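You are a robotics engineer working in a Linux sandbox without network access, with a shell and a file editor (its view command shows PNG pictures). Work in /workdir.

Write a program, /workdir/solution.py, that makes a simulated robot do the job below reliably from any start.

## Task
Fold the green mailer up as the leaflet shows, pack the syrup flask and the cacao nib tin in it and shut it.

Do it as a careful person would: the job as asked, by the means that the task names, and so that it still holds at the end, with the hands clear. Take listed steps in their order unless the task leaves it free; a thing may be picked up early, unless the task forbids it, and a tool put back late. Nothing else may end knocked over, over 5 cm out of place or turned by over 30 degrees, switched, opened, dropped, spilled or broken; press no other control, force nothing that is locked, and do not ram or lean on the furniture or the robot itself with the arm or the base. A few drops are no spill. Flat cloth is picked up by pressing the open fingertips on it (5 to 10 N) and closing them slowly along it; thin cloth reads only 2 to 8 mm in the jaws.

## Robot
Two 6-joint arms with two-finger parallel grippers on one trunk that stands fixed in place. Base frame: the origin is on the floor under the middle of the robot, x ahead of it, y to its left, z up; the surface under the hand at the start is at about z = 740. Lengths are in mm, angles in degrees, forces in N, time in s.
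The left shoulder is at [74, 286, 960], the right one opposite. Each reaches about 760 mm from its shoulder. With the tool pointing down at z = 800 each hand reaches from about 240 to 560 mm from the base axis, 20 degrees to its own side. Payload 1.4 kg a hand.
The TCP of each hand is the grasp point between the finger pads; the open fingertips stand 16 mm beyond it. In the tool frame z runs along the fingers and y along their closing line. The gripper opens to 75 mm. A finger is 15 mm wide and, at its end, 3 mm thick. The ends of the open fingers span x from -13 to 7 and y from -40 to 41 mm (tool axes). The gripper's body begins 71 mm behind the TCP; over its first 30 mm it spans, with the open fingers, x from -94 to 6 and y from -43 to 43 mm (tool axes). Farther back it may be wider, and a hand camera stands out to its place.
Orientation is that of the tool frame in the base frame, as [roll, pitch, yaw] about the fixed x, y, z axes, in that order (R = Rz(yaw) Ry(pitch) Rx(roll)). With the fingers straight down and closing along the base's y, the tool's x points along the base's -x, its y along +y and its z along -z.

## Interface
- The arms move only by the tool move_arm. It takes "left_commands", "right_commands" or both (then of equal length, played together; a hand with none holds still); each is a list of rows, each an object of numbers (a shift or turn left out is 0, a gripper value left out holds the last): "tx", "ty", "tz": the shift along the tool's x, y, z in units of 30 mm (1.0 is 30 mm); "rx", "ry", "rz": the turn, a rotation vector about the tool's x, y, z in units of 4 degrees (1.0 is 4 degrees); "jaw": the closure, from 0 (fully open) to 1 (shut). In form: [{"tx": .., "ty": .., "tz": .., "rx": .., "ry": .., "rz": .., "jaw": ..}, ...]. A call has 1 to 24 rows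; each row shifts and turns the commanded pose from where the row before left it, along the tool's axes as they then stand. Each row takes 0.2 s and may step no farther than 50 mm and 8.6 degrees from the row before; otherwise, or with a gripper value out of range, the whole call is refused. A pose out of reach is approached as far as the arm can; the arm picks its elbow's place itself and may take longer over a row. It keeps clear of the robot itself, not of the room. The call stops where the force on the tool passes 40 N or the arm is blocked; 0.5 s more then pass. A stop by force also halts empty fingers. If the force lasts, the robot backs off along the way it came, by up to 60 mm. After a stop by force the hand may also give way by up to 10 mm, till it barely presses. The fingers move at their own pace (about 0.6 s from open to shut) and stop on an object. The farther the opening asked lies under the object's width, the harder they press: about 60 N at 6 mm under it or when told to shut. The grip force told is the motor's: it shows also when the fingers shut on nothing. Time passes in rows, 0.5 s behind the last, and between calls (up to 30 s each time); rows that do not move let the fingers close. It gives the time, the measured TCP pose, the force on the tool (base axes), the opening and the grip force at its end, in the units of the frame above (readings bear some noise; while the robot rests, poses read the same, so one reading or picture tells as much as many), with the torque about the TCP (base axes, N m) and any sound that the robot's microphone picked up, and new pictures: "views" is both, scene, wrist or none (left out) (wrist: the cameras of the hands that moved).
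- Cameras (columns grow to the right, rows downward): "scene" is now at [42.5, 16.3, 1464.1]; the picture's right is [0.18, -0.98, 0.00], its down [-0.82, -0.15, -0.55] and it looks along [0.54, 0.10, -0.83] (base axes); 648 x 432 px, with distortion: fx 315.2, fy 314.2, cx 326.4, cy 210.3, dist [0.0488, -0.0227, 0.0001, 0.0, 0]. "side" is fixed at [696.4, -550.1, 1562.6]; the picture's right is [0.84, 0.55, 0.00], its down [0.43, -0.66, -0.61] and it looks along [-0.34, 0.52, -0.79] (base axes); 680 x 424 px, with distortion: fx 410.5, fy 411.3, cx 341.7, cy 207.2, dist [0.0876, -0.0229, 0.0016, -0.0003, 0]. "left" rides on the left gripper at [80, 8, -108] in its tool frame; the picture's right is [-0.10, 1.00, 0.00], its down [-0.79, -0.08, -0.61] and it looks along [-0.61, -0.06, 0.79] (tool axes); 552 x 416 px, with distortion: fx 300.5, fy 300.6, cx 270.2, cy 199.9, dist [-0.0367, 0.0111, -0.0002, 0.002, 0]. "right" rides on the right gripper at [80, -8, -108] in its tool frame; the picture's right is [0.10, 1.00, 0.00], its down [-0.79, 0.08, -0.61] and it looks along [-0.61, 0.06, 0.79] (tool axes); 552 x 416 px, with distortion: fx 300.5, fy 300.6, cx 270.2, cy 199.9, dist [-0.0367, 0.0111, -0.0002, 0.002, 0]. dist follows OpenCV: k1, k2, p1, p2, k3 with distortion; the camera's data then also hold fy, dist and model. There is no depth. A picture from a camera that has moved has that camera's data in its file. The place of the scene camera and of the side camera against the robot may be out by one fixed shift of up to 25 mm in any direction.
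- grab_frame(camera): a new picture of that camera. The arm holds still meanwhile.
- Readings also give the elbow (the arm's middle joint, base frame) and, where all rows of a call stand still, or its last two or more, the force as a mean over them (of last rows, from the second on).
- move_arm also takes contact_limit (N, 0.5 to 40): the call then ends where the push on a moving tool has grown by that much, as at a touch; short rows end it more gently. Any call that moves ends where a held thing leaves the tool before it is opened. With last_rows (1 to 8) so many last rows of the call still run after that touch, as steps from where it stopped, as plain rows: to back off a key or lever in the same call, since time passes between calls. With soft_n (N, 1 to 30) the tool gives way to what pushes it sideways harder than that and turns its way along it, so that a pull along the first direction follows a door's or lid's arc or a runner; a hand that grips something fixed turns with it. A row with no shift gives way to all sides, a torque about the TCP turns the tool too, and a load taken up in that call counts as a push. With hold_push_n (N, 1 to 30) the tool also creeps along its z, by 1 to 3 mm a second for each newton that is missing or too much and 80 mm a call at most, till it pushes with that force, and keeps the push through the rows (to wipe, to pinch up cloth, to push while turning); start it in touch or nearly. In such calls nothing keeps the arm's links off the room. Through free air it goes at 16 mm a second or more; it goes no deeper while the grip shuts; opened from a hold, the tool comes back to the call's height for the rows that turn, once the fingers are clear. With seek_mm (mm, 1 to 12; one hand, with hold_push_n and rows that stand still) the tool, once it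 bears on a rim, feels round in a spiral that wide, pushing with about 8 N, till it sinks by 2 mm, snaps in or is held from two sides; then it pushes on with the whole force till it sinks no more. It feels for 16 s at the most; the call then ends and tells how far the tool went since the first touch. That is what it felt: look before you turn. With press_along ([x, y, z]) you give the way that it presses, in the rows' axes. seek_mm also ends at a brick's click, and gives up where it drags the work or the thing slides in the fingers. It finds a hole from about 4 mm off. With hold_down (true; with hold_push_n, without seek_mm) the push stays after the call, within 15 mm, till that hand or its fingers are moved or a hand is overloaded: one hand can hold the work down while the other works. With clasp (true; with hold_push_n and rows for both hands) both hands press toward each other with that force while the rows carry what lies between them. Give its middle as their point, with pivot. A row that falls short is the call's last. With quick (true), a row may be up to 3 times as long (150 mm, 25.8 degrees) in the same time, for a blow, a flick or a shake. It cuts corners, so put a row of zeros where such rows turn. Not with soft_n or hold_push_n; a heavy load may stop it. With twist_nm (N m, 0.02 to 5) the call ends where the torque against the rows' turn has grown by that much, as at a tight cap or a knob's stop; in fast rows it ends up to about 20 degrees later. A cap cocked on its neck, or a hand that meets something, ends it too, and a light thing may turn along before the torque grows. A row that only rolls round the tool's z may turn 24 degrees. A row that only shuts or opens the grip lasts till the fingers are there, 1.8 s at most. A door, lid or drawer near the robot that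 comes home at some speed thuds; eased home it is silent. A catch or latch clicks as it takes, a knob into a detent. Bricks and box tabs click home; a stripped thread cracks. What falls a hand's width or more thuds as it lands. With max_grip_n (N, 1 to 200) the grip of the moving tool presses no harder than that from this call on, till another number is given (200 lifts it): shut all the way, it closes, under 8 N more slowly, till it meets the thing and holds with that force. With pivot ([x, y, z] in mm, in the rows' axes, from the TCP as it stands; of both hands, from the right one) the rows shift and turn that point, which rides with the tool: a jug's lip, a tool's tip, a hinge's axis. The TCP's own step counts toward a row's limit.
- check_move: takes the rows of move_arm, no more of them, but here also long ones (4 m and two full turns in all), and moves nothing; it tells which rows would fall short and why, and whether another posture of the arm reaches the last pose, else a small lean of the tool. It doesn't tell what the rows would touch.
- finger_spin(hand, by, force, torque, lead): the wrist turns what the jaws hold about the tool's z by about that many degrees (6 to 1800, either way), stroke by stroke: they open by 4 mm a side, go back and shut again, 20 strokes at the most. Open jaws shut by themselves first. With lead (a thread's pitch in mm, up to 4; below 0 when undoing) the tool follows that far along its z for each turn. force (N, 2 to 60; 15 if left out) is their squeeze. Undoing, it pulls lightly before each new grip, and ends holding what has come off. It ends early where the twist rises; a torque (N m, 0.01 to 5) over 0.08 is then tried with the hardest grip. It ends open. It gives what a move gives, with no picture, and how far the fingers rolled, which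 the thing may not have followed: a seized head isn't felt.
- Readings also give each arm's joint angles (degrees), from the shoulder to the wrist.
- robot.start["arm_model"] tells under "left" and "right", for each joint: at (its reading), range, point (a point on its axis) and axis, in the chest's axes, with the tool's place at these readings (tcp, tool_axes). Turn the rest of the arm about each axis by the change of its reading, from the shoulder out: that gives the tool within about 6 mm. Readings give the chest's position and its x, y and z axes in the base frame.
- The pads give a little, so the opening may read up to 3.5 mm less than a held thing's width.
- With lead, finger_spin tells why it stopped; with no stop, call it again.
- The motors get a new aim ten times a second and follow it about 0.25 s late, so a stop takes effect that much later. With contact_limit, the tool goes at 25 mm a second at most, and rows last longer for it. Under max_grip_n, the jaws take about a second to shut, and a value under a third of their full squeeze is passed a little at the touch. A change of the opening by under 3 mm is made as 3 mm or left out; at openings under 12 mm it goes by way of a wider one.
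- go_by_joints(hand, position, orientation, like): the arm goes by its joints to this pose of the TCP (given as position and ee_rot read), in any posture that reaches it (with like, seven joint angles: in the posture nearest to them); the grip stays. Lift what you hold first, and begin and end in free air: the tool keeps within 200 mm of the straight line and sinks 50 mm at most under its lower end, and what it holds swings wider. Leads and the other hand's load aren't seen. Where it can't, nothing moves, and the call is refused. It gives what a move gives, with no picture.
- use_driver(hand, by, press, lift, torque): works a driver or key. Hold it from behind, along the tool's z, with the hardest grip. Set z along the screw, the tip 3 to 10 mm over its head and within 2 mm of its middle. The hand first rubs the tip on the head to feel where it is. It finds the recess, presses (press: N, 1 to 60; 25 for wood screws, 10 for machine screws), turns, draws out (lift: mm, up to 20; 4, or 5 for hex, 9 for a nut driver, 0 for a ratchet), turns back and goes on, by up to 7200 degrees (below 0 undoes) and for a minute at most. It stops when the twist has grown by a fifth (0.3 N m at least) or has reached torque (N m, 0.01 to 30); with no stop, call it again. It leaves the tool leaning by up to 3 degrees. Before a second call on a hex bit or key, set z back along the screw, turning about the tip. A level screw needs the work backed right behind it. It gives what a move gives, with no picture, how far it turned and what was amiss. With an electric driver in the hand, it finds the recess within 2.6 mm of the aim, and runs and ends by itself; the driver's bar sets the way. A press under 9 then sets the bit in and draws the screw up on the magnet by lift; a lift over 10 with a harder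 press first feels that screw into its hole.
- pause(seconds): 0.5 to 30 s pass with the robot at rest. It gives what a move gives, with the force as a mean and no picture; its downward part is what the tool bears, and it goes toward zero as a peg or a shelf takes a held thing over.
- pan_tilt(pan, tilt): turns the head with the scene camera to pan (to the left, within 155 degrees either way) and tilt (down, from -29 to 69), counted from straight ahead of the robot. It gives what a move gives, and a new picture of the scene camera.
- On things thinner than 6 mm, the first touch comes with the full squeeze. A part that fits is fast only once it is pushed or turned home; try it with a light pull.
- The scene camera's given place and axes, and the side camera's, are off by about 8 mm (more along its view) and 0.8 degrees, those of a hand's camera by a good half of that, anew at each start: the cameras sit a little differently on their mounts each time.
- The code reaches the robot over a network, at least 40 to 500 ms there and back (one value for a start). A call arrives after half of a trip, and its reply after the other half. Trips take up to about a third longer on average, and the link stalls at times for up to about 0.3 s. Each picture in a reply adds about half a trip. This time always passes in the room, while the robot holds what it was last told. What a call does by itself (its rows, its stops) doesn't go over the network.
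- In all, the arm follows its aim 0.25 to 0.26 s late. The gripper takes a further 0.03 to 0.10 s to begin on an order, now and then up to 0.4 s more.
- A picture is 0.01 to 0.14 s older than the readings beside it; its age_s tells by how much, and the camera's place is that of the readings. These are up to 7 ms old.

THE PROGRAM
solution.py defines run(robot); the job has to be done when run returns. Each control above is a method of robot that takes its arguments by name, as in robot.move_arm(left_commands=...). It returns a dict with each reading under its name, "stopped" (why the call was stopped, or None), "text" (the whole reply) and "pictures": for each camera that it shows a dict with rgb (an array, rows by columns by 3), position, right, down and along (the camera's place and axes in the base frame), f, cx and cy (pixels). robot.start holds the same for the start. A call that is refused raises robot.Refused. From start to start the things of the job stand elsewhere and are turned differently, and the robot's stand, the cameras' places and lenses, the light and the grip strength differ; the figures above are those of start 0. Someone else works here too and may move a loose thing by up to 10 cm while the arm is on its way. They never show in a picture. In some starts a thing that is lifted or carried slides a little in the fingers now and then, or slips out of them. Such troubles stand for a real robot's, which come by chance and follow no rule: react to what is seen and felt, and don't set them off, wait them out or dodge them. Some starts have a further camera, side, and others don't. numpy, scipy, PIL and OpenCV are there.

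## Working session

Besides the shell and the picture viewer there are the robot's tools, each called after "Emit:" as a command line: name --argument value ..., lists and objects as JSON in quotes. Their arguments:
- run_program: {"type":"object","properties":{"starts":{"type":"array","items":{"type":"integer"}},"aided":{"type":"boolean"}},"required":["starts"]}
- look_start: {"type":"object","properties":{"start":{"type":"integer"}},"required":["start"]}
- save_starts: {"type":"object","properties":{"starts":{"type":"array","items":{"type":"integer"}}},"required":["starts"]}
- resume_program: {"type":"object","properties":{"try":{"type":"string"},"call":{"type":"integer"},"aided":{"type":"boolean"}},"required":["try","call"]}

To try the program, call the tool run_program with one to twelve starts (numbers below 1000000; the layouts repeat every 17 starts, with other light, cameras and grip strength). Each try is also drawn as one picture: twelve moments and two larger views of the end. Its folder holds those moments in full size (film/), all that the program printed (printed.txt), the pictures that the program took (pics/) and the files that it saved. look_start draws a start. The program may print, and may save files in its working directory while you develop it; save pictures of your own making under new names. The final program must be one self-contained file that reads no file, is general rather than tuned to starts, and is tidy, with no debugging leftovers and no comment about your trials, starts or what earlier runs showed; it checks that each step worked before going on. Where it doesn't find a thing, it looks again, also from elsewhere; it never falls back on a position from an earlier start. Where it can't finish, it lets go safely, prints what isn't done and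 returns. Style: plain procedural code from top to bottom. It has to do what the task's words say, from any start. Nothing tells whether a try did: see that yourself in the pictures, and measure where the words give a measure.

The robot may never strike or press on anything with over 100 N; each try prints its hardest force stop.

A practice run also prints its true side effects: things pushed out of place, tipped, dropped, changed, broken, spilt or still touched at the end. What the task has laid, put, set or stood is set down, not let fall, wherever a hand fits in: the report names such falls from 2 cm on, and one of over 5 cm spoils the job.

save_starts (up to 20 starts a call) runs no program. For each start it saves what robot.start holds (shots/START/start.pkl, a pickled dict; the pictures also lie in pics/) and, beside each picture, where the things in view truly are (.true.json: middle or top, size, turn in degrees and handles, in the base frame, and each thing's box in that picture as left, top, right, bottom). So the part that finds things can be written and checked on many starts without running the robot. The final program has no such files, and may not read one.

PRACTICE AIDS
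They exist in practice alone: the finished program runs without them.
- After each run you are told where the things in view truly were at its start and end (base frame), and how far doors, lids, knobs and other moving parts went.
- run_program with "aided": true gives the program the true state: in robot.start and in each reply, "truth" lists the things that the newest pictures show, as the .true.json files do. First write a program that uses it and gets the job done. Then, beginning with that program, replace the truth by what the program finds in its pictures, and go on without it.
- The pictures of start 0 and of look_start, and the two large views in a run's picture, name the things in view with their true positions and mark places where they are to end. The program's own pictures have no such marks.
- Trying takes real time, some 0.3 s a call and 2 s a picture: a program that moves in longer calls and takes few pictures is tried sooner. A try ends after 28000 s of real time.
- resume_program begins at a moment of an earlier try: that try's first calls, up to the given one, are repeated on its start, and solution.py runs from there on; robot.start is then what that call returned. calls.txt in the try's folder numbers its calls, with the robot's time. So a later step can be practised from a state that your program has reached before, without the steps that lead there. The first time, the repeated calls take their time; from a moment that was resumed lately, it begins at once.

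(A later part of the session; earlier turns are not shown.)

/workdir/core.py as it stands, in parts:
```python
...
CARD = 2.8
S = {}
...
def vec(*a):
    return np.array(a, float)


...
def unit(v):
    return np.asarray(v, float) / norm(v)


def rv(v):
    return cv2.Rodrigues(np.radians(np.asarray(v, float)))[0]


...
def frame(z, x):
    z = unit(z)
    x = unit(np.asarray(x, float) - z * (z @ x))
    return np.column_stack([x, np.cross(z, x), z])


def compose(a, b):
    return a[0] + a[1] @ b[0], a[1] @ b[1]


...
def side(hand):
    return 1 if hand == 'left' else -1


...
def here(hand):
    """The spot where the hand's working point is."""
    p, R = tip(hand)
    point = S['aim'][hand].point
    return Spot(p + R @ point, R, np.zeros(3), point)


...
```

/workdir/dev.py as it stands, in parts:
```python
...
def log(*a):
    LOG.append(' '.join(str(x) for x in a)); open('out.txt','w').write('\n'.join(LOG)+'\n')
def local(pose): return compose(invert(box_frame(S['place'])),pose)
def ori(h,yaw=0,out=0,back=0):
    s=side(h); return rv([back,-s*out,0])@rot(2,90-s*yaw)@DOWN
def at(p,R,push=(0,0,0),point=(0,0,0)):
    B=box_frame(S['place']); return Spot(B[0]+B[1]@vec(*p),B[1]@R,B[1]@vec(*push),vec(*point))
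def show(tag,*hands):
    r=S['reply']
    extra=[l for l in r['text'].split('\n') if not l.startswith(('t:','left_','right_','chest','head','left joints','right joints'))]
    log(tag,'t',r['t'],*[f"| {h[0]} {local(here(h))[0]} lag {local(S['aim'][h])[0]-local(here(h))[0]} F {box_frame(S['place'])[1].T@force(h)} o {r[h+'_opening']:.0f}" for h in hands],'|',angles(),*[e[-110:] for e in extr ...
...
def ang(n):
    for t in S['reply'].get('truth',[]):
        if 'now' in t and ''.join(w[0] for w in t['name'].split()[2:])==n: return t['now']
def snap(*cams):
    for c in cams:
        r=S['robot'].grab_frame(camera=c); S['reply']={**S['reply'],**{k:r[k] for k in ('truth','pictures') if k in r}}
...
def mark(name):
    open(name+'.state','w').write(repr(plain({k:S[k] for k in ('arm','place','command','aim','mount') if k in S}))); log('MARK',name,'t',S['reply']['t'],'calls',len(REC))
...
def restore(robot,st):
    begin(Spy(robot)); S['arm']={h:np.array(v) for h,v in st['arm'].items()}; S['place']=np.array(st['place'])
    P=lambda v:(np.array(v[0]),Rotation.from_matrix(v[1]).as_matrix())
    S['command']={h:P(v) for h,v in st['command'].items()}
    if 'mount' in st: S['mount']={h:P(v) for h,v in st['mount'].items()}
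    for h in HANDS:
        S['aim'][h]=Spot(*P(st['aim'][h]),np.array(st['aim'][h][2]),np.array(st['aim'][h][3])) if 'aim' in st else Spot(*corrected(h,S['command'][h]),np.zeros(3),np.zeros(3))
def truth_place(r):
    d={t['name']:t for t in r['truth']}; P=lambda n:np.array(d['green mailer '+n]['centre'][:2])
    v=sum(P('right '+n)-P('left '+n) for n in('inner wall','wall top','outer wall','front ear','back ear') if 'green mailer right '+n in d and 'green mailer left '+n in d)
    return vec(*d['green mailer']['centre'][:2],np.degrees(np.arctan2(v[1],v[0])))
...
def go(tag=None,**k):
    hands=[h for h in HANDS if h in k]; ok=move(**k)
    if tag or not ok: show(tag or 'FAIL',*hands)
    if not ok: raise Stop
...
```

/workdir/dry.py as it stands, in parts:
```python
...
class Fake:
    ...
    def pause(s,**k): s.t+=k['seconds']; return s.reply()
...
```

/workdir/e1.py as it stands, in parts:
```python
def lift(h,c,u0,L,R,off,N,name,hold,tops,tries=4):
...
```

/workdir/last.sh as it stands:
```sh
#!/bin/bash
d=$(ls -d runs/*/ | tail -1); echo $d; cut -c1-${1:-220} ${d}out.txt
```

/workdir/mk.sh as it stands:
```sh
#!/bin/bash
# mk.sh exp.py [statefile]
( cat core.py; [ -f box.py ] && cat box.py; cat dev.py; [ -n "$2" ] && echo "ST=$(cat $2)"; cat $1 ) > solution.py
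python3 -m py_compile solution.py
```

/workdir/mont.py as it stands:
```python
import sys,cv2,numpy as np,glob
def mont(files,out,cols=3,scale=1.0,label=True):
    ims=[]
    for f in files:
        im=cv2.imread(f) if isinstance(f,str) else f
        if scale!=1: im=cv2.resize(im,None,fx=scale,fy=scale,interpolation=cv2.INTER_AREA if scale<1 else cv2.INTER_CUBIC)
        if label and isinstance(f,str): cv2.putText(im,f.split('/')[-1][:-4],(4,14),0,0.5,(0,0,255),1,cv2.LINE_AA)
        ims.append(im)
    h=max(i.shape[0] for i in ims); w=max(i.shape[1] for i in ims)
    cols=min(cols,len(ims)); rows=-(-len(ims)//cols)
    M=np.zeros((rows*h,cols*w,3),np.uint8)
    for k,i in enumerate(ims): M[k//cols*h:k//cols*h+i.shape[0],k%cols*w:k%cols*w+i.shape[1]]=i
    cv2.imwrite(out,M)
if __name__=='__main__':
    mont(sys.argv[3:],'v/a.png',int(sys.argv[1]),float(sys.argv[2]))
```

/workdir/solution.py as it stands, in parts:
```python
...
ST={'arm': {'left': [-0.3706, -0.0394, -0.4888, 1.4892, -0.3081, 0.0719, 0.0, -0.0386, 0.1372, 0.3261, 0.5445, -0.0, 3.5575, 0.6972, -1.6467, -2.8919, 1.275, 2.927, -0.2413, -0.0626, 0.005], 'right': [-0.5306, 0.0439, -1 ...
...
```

Emit:
resume_program --try "runs/008_start1" --call 16 --aided true

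```text
start 1: the program ran to its end; ended at 85 s after 24 calls; force stops 0; side effects: kit box is still touched; picture: runs/023_start1/film.png
truly, at the start (base frame, mm): green mailer middle [377.0, 31.0, 741.0], turned -87.0 degrees; syrup flask middle [363.0, 335.0, 751.0], turned 62.0 degrees; green mailer inside top [381.0, 31.0, 743.0], turned -87.0 degrees; cacao nib tin middle [369.0, -333.0, 750.0], turned 85.0 degrees; green mailer left outer wall middle [370.0, 159.0, 741.0], turned to -0.0 degrees (shut 90.0, open 0.0); green mailer left wall top middle [368.0, 197.0, 741.0], turned to 0.0 degrees (shut 90.0, open 0.0); green mailer right front ear middle [294.0, -89.0, 741.0], turned to -0.0 degrees (shut 90.0, open 0.0); green mailer left inner wall middle [366.0, 234.0, 741.0], turned to 0.0 degrees (shut 90.0, open 0.0); green mailer right outer wall middle [384.0, -97.0, 741.0], turned to -0.0 degrees (shut 90.0, open 0.0); green mailer right wall top middle [386.0, -134.0, 741.0], turned to 0.0 degrees (shut 90.0, open 0.0); green mailer left front ear middle [281.0, 141.0, 741.0], turned to -0.0 degrees (shut 90.0, open 0.0); green mailer right inner wall middle [388.0, -172.0, 741.0], turned to 0.0 degrees (shut 90.0, open 0.0); green mailer left back ear middle [460.0, 151.0, 741.0], turned to 0.0 degrees (shut 90.0, open 0.0); green mailer front wall middle [287.0, 26.0, 741.0], turned to 0.0 degrees (shut 90.0, open 0.0); green mailer right back ear middle [473.0, -79.0, 741.0], turned to 0.0 degrees (shut 90.0, open 0.0); green mailer back wall middle [468.0, 36.0, 741.0], turned to -0.0 degrees (shut 90.0, open 0.0)
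truly, at the end (base frame, mm): green mailer middle [337.0, 28.0, 741.0], turned -86.0 degrees; syrup flask middle [363.0, 335.0, 751.0], turned 62.0 degrees; green mailer inside top [341.0, 29.0, 743.0], turned -86.0 degrees; cacao nib tin middle [369.0, -333.0, 750.0], turned 85.0 degrees; green mailer right lid wing middle [525.0, -65.0, 742.0], turned to 0.0 degrees (shut 90.0, open 0.0); green mailer front wall middle [247.0, 21.0, 742.0], turned to 0.0 degrees (shut 90.0, open 0.0); green mailer back wall middle [428.0, 35.0, 741.0], turned to -0.0 degrees (shut 90.0, open 0.0); green mailer right back ear middle [435.0, -80.0, 742.0], turned to 0.0 degrees (shut 90.0, open 0.0); green mailer left outer wall middle [327.0, 156.0, 742.0], turned to 0.0 degrees (shut 90.0, open 0.0); green mailer right outer wall middle [347.0, -99.0, 742.0], turned to 0.0 degrees (shut 90.0, open 0.0); green mailer left front ear middle [239.0, 136.0, 742.0], turned to 0.0 degrees (shut 90.0, open 0.0); green mailer left back ear middle [418.0, 150.0, 742.0], turned to 0.0 degrees (shut 90.0, open 0.0); green mailer right front ear middle [257.0, -93.0, 742.0], turned to 0.0 degrees (shut 90.0, open 0.0); green mailer left wall top middle [325.0, 194.0, 742.0], turned to -0.0 degrees (shut 90.0, open 0.0); green mailer lid middle [517.0, 42.0, 742.0], turned to 0.0 degrees (shut 90.0, open 0.0); green mailer right wall top middle [350.0, -137.0, 742.0], turned to 0.7 degrees (shut 90.0, open 0.0)
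truly, parts that move: green mailer left outer wall turns from 90 (shut) to 0 (open) degrees: -0 at the start, -0 to -0 on the way, 0 at the end; green mailer left wall top turns from 90 (shut) to 0 (open) degrees: 0 at the start, 0 to 0 on the way, -0 at the end; green mailer right front ear turns from 90 (shut) to 0 (open) degrees: -0 at the start, -0 to -0 on the way, 0 at the end; green mailer left inner wall turns from 90 (shut) to 0 (open) degrees: 0 at the start, 0 to 0 on the way, -0 at the end; green mailer right outer wall turns from 90 (shut) to 0 (open) degrees: -0 at the start, -0 to 5.3 on the way, 0 at the end; green mailer right wall top turns from 90 (shut) to 0 (open) degrees: 0 at the start, 0 to 4.7 on the way, 0.7 at the end; green mailer left front ear turns from 90 (shut) to 0 (open) degrees: -0 at the start, -0 to -0 on the way, 0 at the end; green mailer right inner wall turns from 90 (shut) to 0 (open) degrees: 0 at the start, 0 to 4.4 on the way, 0.9 at the end
```

```bash
cd /workdir && ./last.sh 170; python3 mont.py 3 0.8 runs/023_start1/pics/*.png
```

```text
runs/023_start1/
press t 49.6 | l [-0.7  1.9  6.4] lag [ 0.7 -1.9 -1.4] F [0.5 1.2 9.2] o 66 | box(377,31,741,-87,t0)
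drag t 51.6 | l [  2.6 -49.9   7. ] lag [-2.6 -5.1 -2. ] F [-0.7  3.   8.3] o 66 | box(337,27,742,-86,t0)
held t 52.8 | l [  1.1 -50.7   6.1] lag [-1.1 -4.3 -1.1] F [ 0.2  1.1 11. ] o 66 | box(336,27,741,-86,t0)
RATCHET 45 30 3
down t 56.7 | r [246.2   1.3   1.9] lag [-3.5 -1.3 -0.9] F [ 1.6 -0.9  4.2] o 30 | box(336,27,741,-86,t0)
edge t 58.1 | r [236.9   0.7   2.4] lag [-1.2 -0.7 -0.5] F [ 4.7 -0.6  1.7] o 30 | box(336,28,741,-86,t0)
     [0.0, -0.0, 0.0]
up t 59.9 | r [225.2  -2.2  19.2] lag [10.2  2.2 -5.2] F [-0.1 -1.3 -0.1] o 30 | box(336,28,741,-86,t0)
     [0.0, -0.0, -0.0]
off t 61.5 | r [247.3  -1.5  17.9] lag [2.4 1.5 0.1] F [ 0.   0.6 -0.8] o 30 | box(336,28,741,-86,t0)
     [0.0, -0.0, -0.0]
RATCHET 12 40 3
down t 63.6 | r [243.9   0.4   1.1] lag [-1.2 -0.4 -0.1] F [1.2 0.5 6.2] o 40 | box(336,28,741,-86,t0)
edge t 65.0 | r [234.9  -0.4   1. ] lag [0.8 0.4 0.1] F [3.2 0.5 1.1] o 40 | box(336,28,741,-86,t0)
     [0.0, -0.0, -0.0]
up t 66.9 | r [235.1  -1.1  11.5] lag [0.3 1.1 1.7] F [ 1.9 -1.4 -0.8] o 40 | box(336,28,741,-86,t0) row=3
     [2.8, 1.3, 1.1]
off t 68.5 | r [249.6   1.1  15.1] lag [ 0.1 -1.1  2. ] F [ 0.1 -0.2  0.5] o 40 | box(336,28,741,-86,t0)
     [0.1, 1.2, 1.1]
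SCOOP 45 30
down t 70.5 | r [245.8   0.4   1.7] lag [-2.1 -0.4 -0.7] F [ 0.2 -1.9  4. ] o 30 | box(336,28,741,-86,t0)
     [0.1, 1.2, 1.1]
edge t 72.1 | r [232.9   1.    2.5] lag [-0.2 -1.  -0.8] F [1.  0.6 0.1] o 30 | box(336,28,741,-86,t0)
     [1.4, 1.2, 1.1]
in t 73.5 | r [225.6   2.1   2.5] lag [-1.9 -2.1 -0.8] F [4.7 0.9 0.9] o 30 | box(336,28,741,-86,t0) riw=2 row=3 rwt=2
     [3.2, 1.8, 1.6]
up t 75.5 | r [223.8   0.5  14.8] lag [-0.1 -0.5 -1.1] F [3.5 0.4 0. ] o 30 | box(335,29,741,-86,t0) riw=4 row=5 rwt=5
     [5.3, 4.7, 4.4]
out t 77.1 | r [246.4  -0.6  77.1] lag [3.3 0.6 2.9] F [ 0.3  0.2 -0.3] o 30 | box(335,29,741,-86,t0)
turn t 81.0 | l [ -9.8 -14.    5.3] lag [ 9.8 14.  -0.3] F [-2.5 -4.2 13.7] o 65 | box(335,29,741,-86,t0)
FAIL t 84.7 | l [ 1.7 -2.8  7.7] lag [0. 0. 0.] F [ 0.7 -0.3 -0.7] o 66 | r [165.8 189.3  69.9] lag [0. 0. 0.] F [ 0.1 -1.9  2. ] o 40 | box(337,28,742,-86,t0) the arm ca
stopped
```

View /workdir/v/a.png

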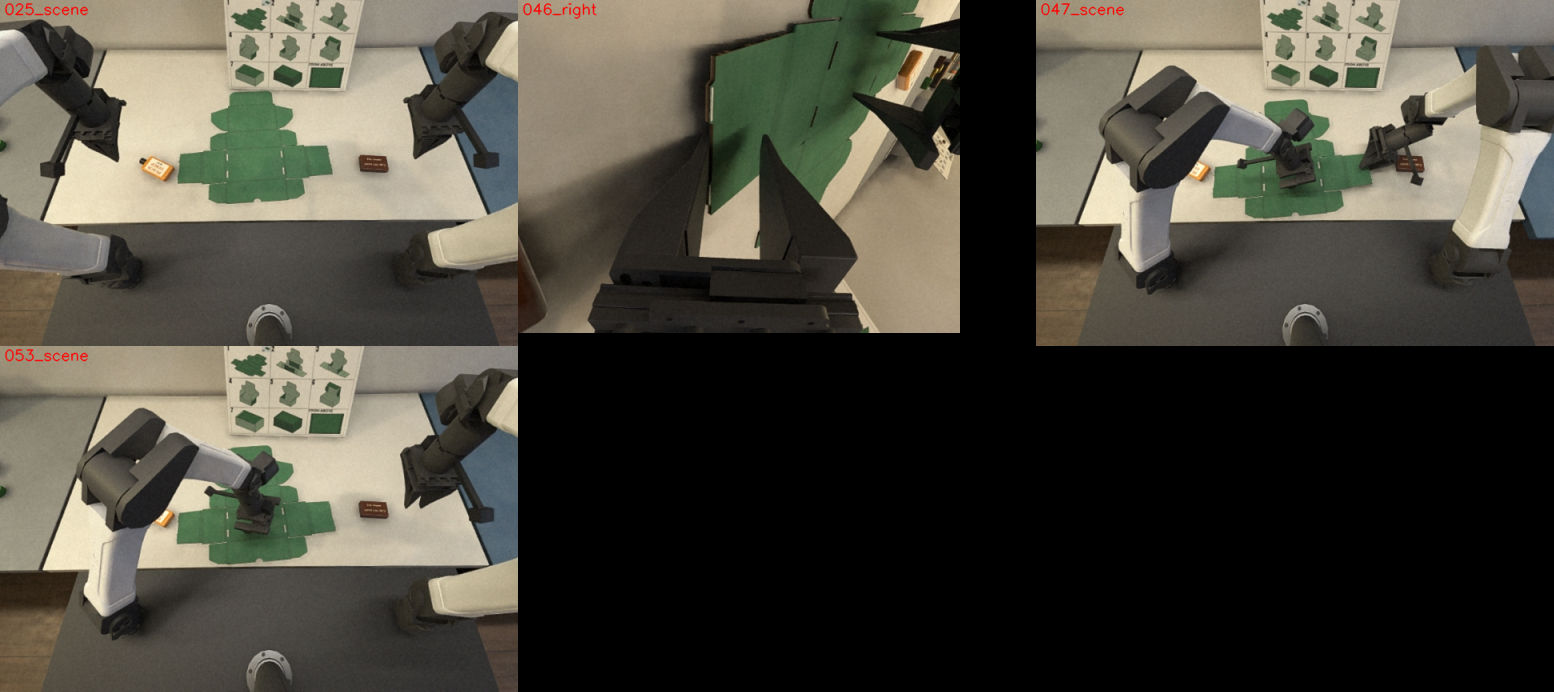

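```bash
cd /workdir
cat > box.py <<'EOF'


# ---------------------------------------------------------------- the mailer

# each panel's parent, a point of its crease and the way it extends from there, in the flat blank
CREASES = {'fw': ('base', (0, -56.5), (0, -1)), 'bw': ('base', (0, 56.5), (0, 1)),
           'l': ('bw', (0, 125.6), (0, 1)), 'tf': ('l', (0, 235.3), (0, 1))}
for letter, sign in (('r', 1), ('l', -1)):
    for name, parent, x in (('ow', 'base', 93.2), ('wt', letter + 'ow', 162.3), ('iw', letter + 'wt', 169),
                            ('fe', 'fw', 90), ('be', 'bw', 90), ('lw', 'l', 82)):
        CREASES[letter + name] = parent, (sign * x, 0), (sign, 0)


def panel(name, folds):
    """The pose that takes the flat blank to where this panel is, given the angles of the creases."""
    if name == 'base':
        return np.zeros(3), np.eye(3)
    parent, point, way = CREASES[name]
    point, R = vec(*point, CARD / 2), rv(np.cross([*way, 0], [0, 0, 1]) * folds.get(name, 0))
    return compose(panel(parent, folds), (point - R @ point, R))


def on(name, folds, point):
    p, R = panel(name, folds)
    return p + R @ vec(*point)
EOF
cat >> dev.py <<'EOF'
def A(*n): return [ang(k) for k in n]
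def dry(): return globals().get('DRY')
def true_place(guess):
    if dry(): S['place']=np.array(guess,float)
    else: snap('scene'); S['place']=truth_place(S['reply'])
EOF
cat > e4.py <<'EOF'
def edge_pose(h,e,lean,gap,yaw=-15,back=10):
    R=ori(h,yaw,lean,back); off=vec(7,gap/2,0)
    if R[2,1]>0: off[1]*=-1
    s=-side(h)
    def P(d,z,N=0,T=0): return at((e[0]-s*d,e[1],z),R,(-s*N,0,T),off)
    return P
def ratchet(h,e,lean,gap,N,names,lift=12,**k):
    P=edge_pose(h,e,lean,gap,**k); log('RATCHET',lean,gap,N)
    go('down',step=20,gap=gap,**{h:[P(-7,14),P(-7,0,0,-2.5)]}); z0=local(here(h))[0][2]
    go('edge',step=4,**{h:[P(0,z0,2,-2.5),P(0,z0,N+.5,-2.5)]}); log('    ',A(*names))
    go('up',step=4,**{h:[P(0,z0,N,0),P(.3,z0+lift,N,1)]}); log('    ',A(*names))
    go('off',step=12,**{h:[P(0,z0+lift,0,0),P(-14,z0+lift+4)]}); log('    ',A(*names))
def scoop(h,e,lean,gap,names,**k):
    P=edge_pose(h,e,lean,gap,**k); log('SCOOP',lean,gap)
    go('down',step=20,gap=gap,**{h:[P(-8,14),P(-8,0,0,-3)]}); z0=local(here(h))[0][2]; log('    ',A(*names))
    go('edge',step=4,**{h:[P(0,z0,2.5,-3),P(4,z0,4,-3)]}); log('    ',A(*names))
    go('up',step=4,**{h:[P(4,z0,4,0),P(4,z0+10,3,1)]}); log('    ',A(*names))
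    return P,z0
def wing(theta,depth,lean=50,gap=40,load=1):
    f=min(1,theta/22)*load; F=dict(bw=theta,l=12*f,rlw=16*f); S['fold']=F
    E=on('rlw',F,(142.5,192,0)); a=np.radians(min(theta+12*f,100)); r=vec(0,np.cos(a),np.sin(a))
    t=unit([-np.sin(np.radians(lean)),.15,-np.cos(np.radians(lean))]); R=frame(t,-r); c=unit(np.cross(r,t))
    n=panel('l',F)[1][:,2]
    return at(E,R,3*f*n+[-2*max(0,1-theta/60),0,0],(0,-np.sign(R[:,1]@c)*gap/2,-depth))
def main(robot):
    restore(robot,ST); snap('scene'); p0=S['place'].copy()
    Rl=ori('left',90,20,0); H=lambda x,y,z,F=(0,0,0): at((x,y,z),Rl,F)
    go(left=H(0,10,50),gap=66)
    go('press',left=[H(0,10,7),H(0,10,5,(0,0,-8))],step=20)
    go('drag',left=[H(55,-72,5,(2,-2.5,-8))],step=12)
    go('lift',left=[H(55,-72,5),H(55,-72,25)])
    true_place(p0+[-72,-55,0])
    n=('bw','l','rlw'); e=(142.5,192)
    go(left=H(20,5,20),right=edge_pose('right',e,12,40)(-10,60),gap=dict(right=40))
    go('hold',left=[H(20,5,7),H(20,5,5,(1,0,-15))],step=20); mark('held')
    for k,lean in enumerate((35,25,18)):
        ratchet('right',e,12,40,3.5,n,9)
        P,z0=scoop('right',e,lean,40,n)
        if ang('rlw')>2: break
        go('off',step=12,right=[P(0,z0+12,0,0),P(-14,z0+16)])
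    else: return
    S['moving']=1
    go('in',step=8,right=[wing(5,6,42),wing(9,14),wing(14,22)]); log('    ',A(*n))
    for th in ((20,30,45),(60,75,90),(100,112)):
        go(str(th[-1]),step=20,right=[wing(a,22) for a in th]); log('    ',A(*n))
    snap('side'); mark('over')
    go('back',step=20,right=[wing(100,22,load=.5),wing(82,22,load=0)]); log('    ',A(*n))
    S['reply']=robot.pause(seconds=3); show('wait'); log('    ',A(*n)); snap('scene'); mark('backup')
EOF
./mk.sh e4.py runs/008_start1/cal.state && python3 dry.py 14,16,17 | grep -v '^  '
```

```text
1 t3 l 13
2 t5 l 5
3 t8 l 9
4 t9 l 3
5 t12 lr 10
6 t14 l 5
7 t16 r 5
8 t17 r 3
9 t19 r 4
10 t20 r 4
11 t22 r 6
12 t24 r 5
13 t26 r 5
14 t28 r 8 | box 0.0 f-1.1 rlw r 7
15 t30 r 6 | box -0.0 f-1.1 rlw r 5
16 t33 r 9 | hands 23.9 j5 f+1.3 4 | cmd 28.0 j5 f+1.0 4 | box -3.3 f-1.1 rlw r 8
17 t34 r 4 | hands 35.9 j5 f-1.3 0 | plate 32.8 body  r 3 | box -1.1 f-1.1 rlw r 3
18 t37 r 7 | hands 26.7 j5 f+1.3 6 | box -0.0 f-1.1 rlw r 6
```

View /workdir/v/a.png

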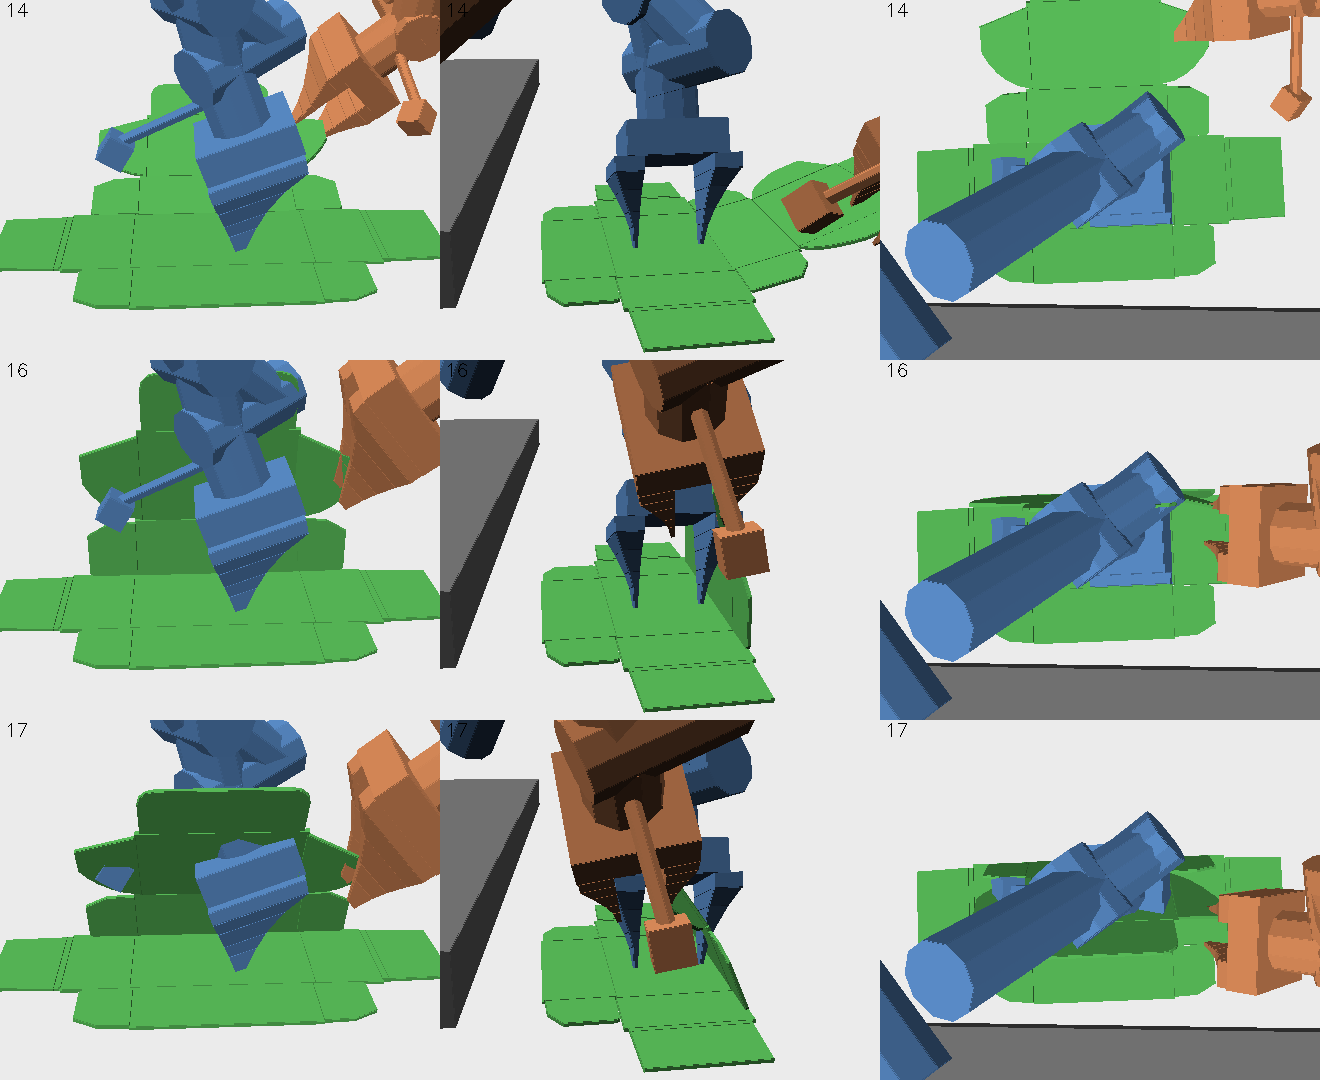

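```bash
cd /workdir && ls
```

```text
L.py
__pycache__
box.py
cal.pkl
cam.py
core.py
dev.py
dry.py
drydir
e1.py
e2.py
e3.py
e4.py
fitk.py
geo.py
last.sh
lib0.py
mk.sh
model.py
mont.py
pics
runs
shots
solution.py
start0
t.py
t2.py
truth.py
v
vis0.py
```

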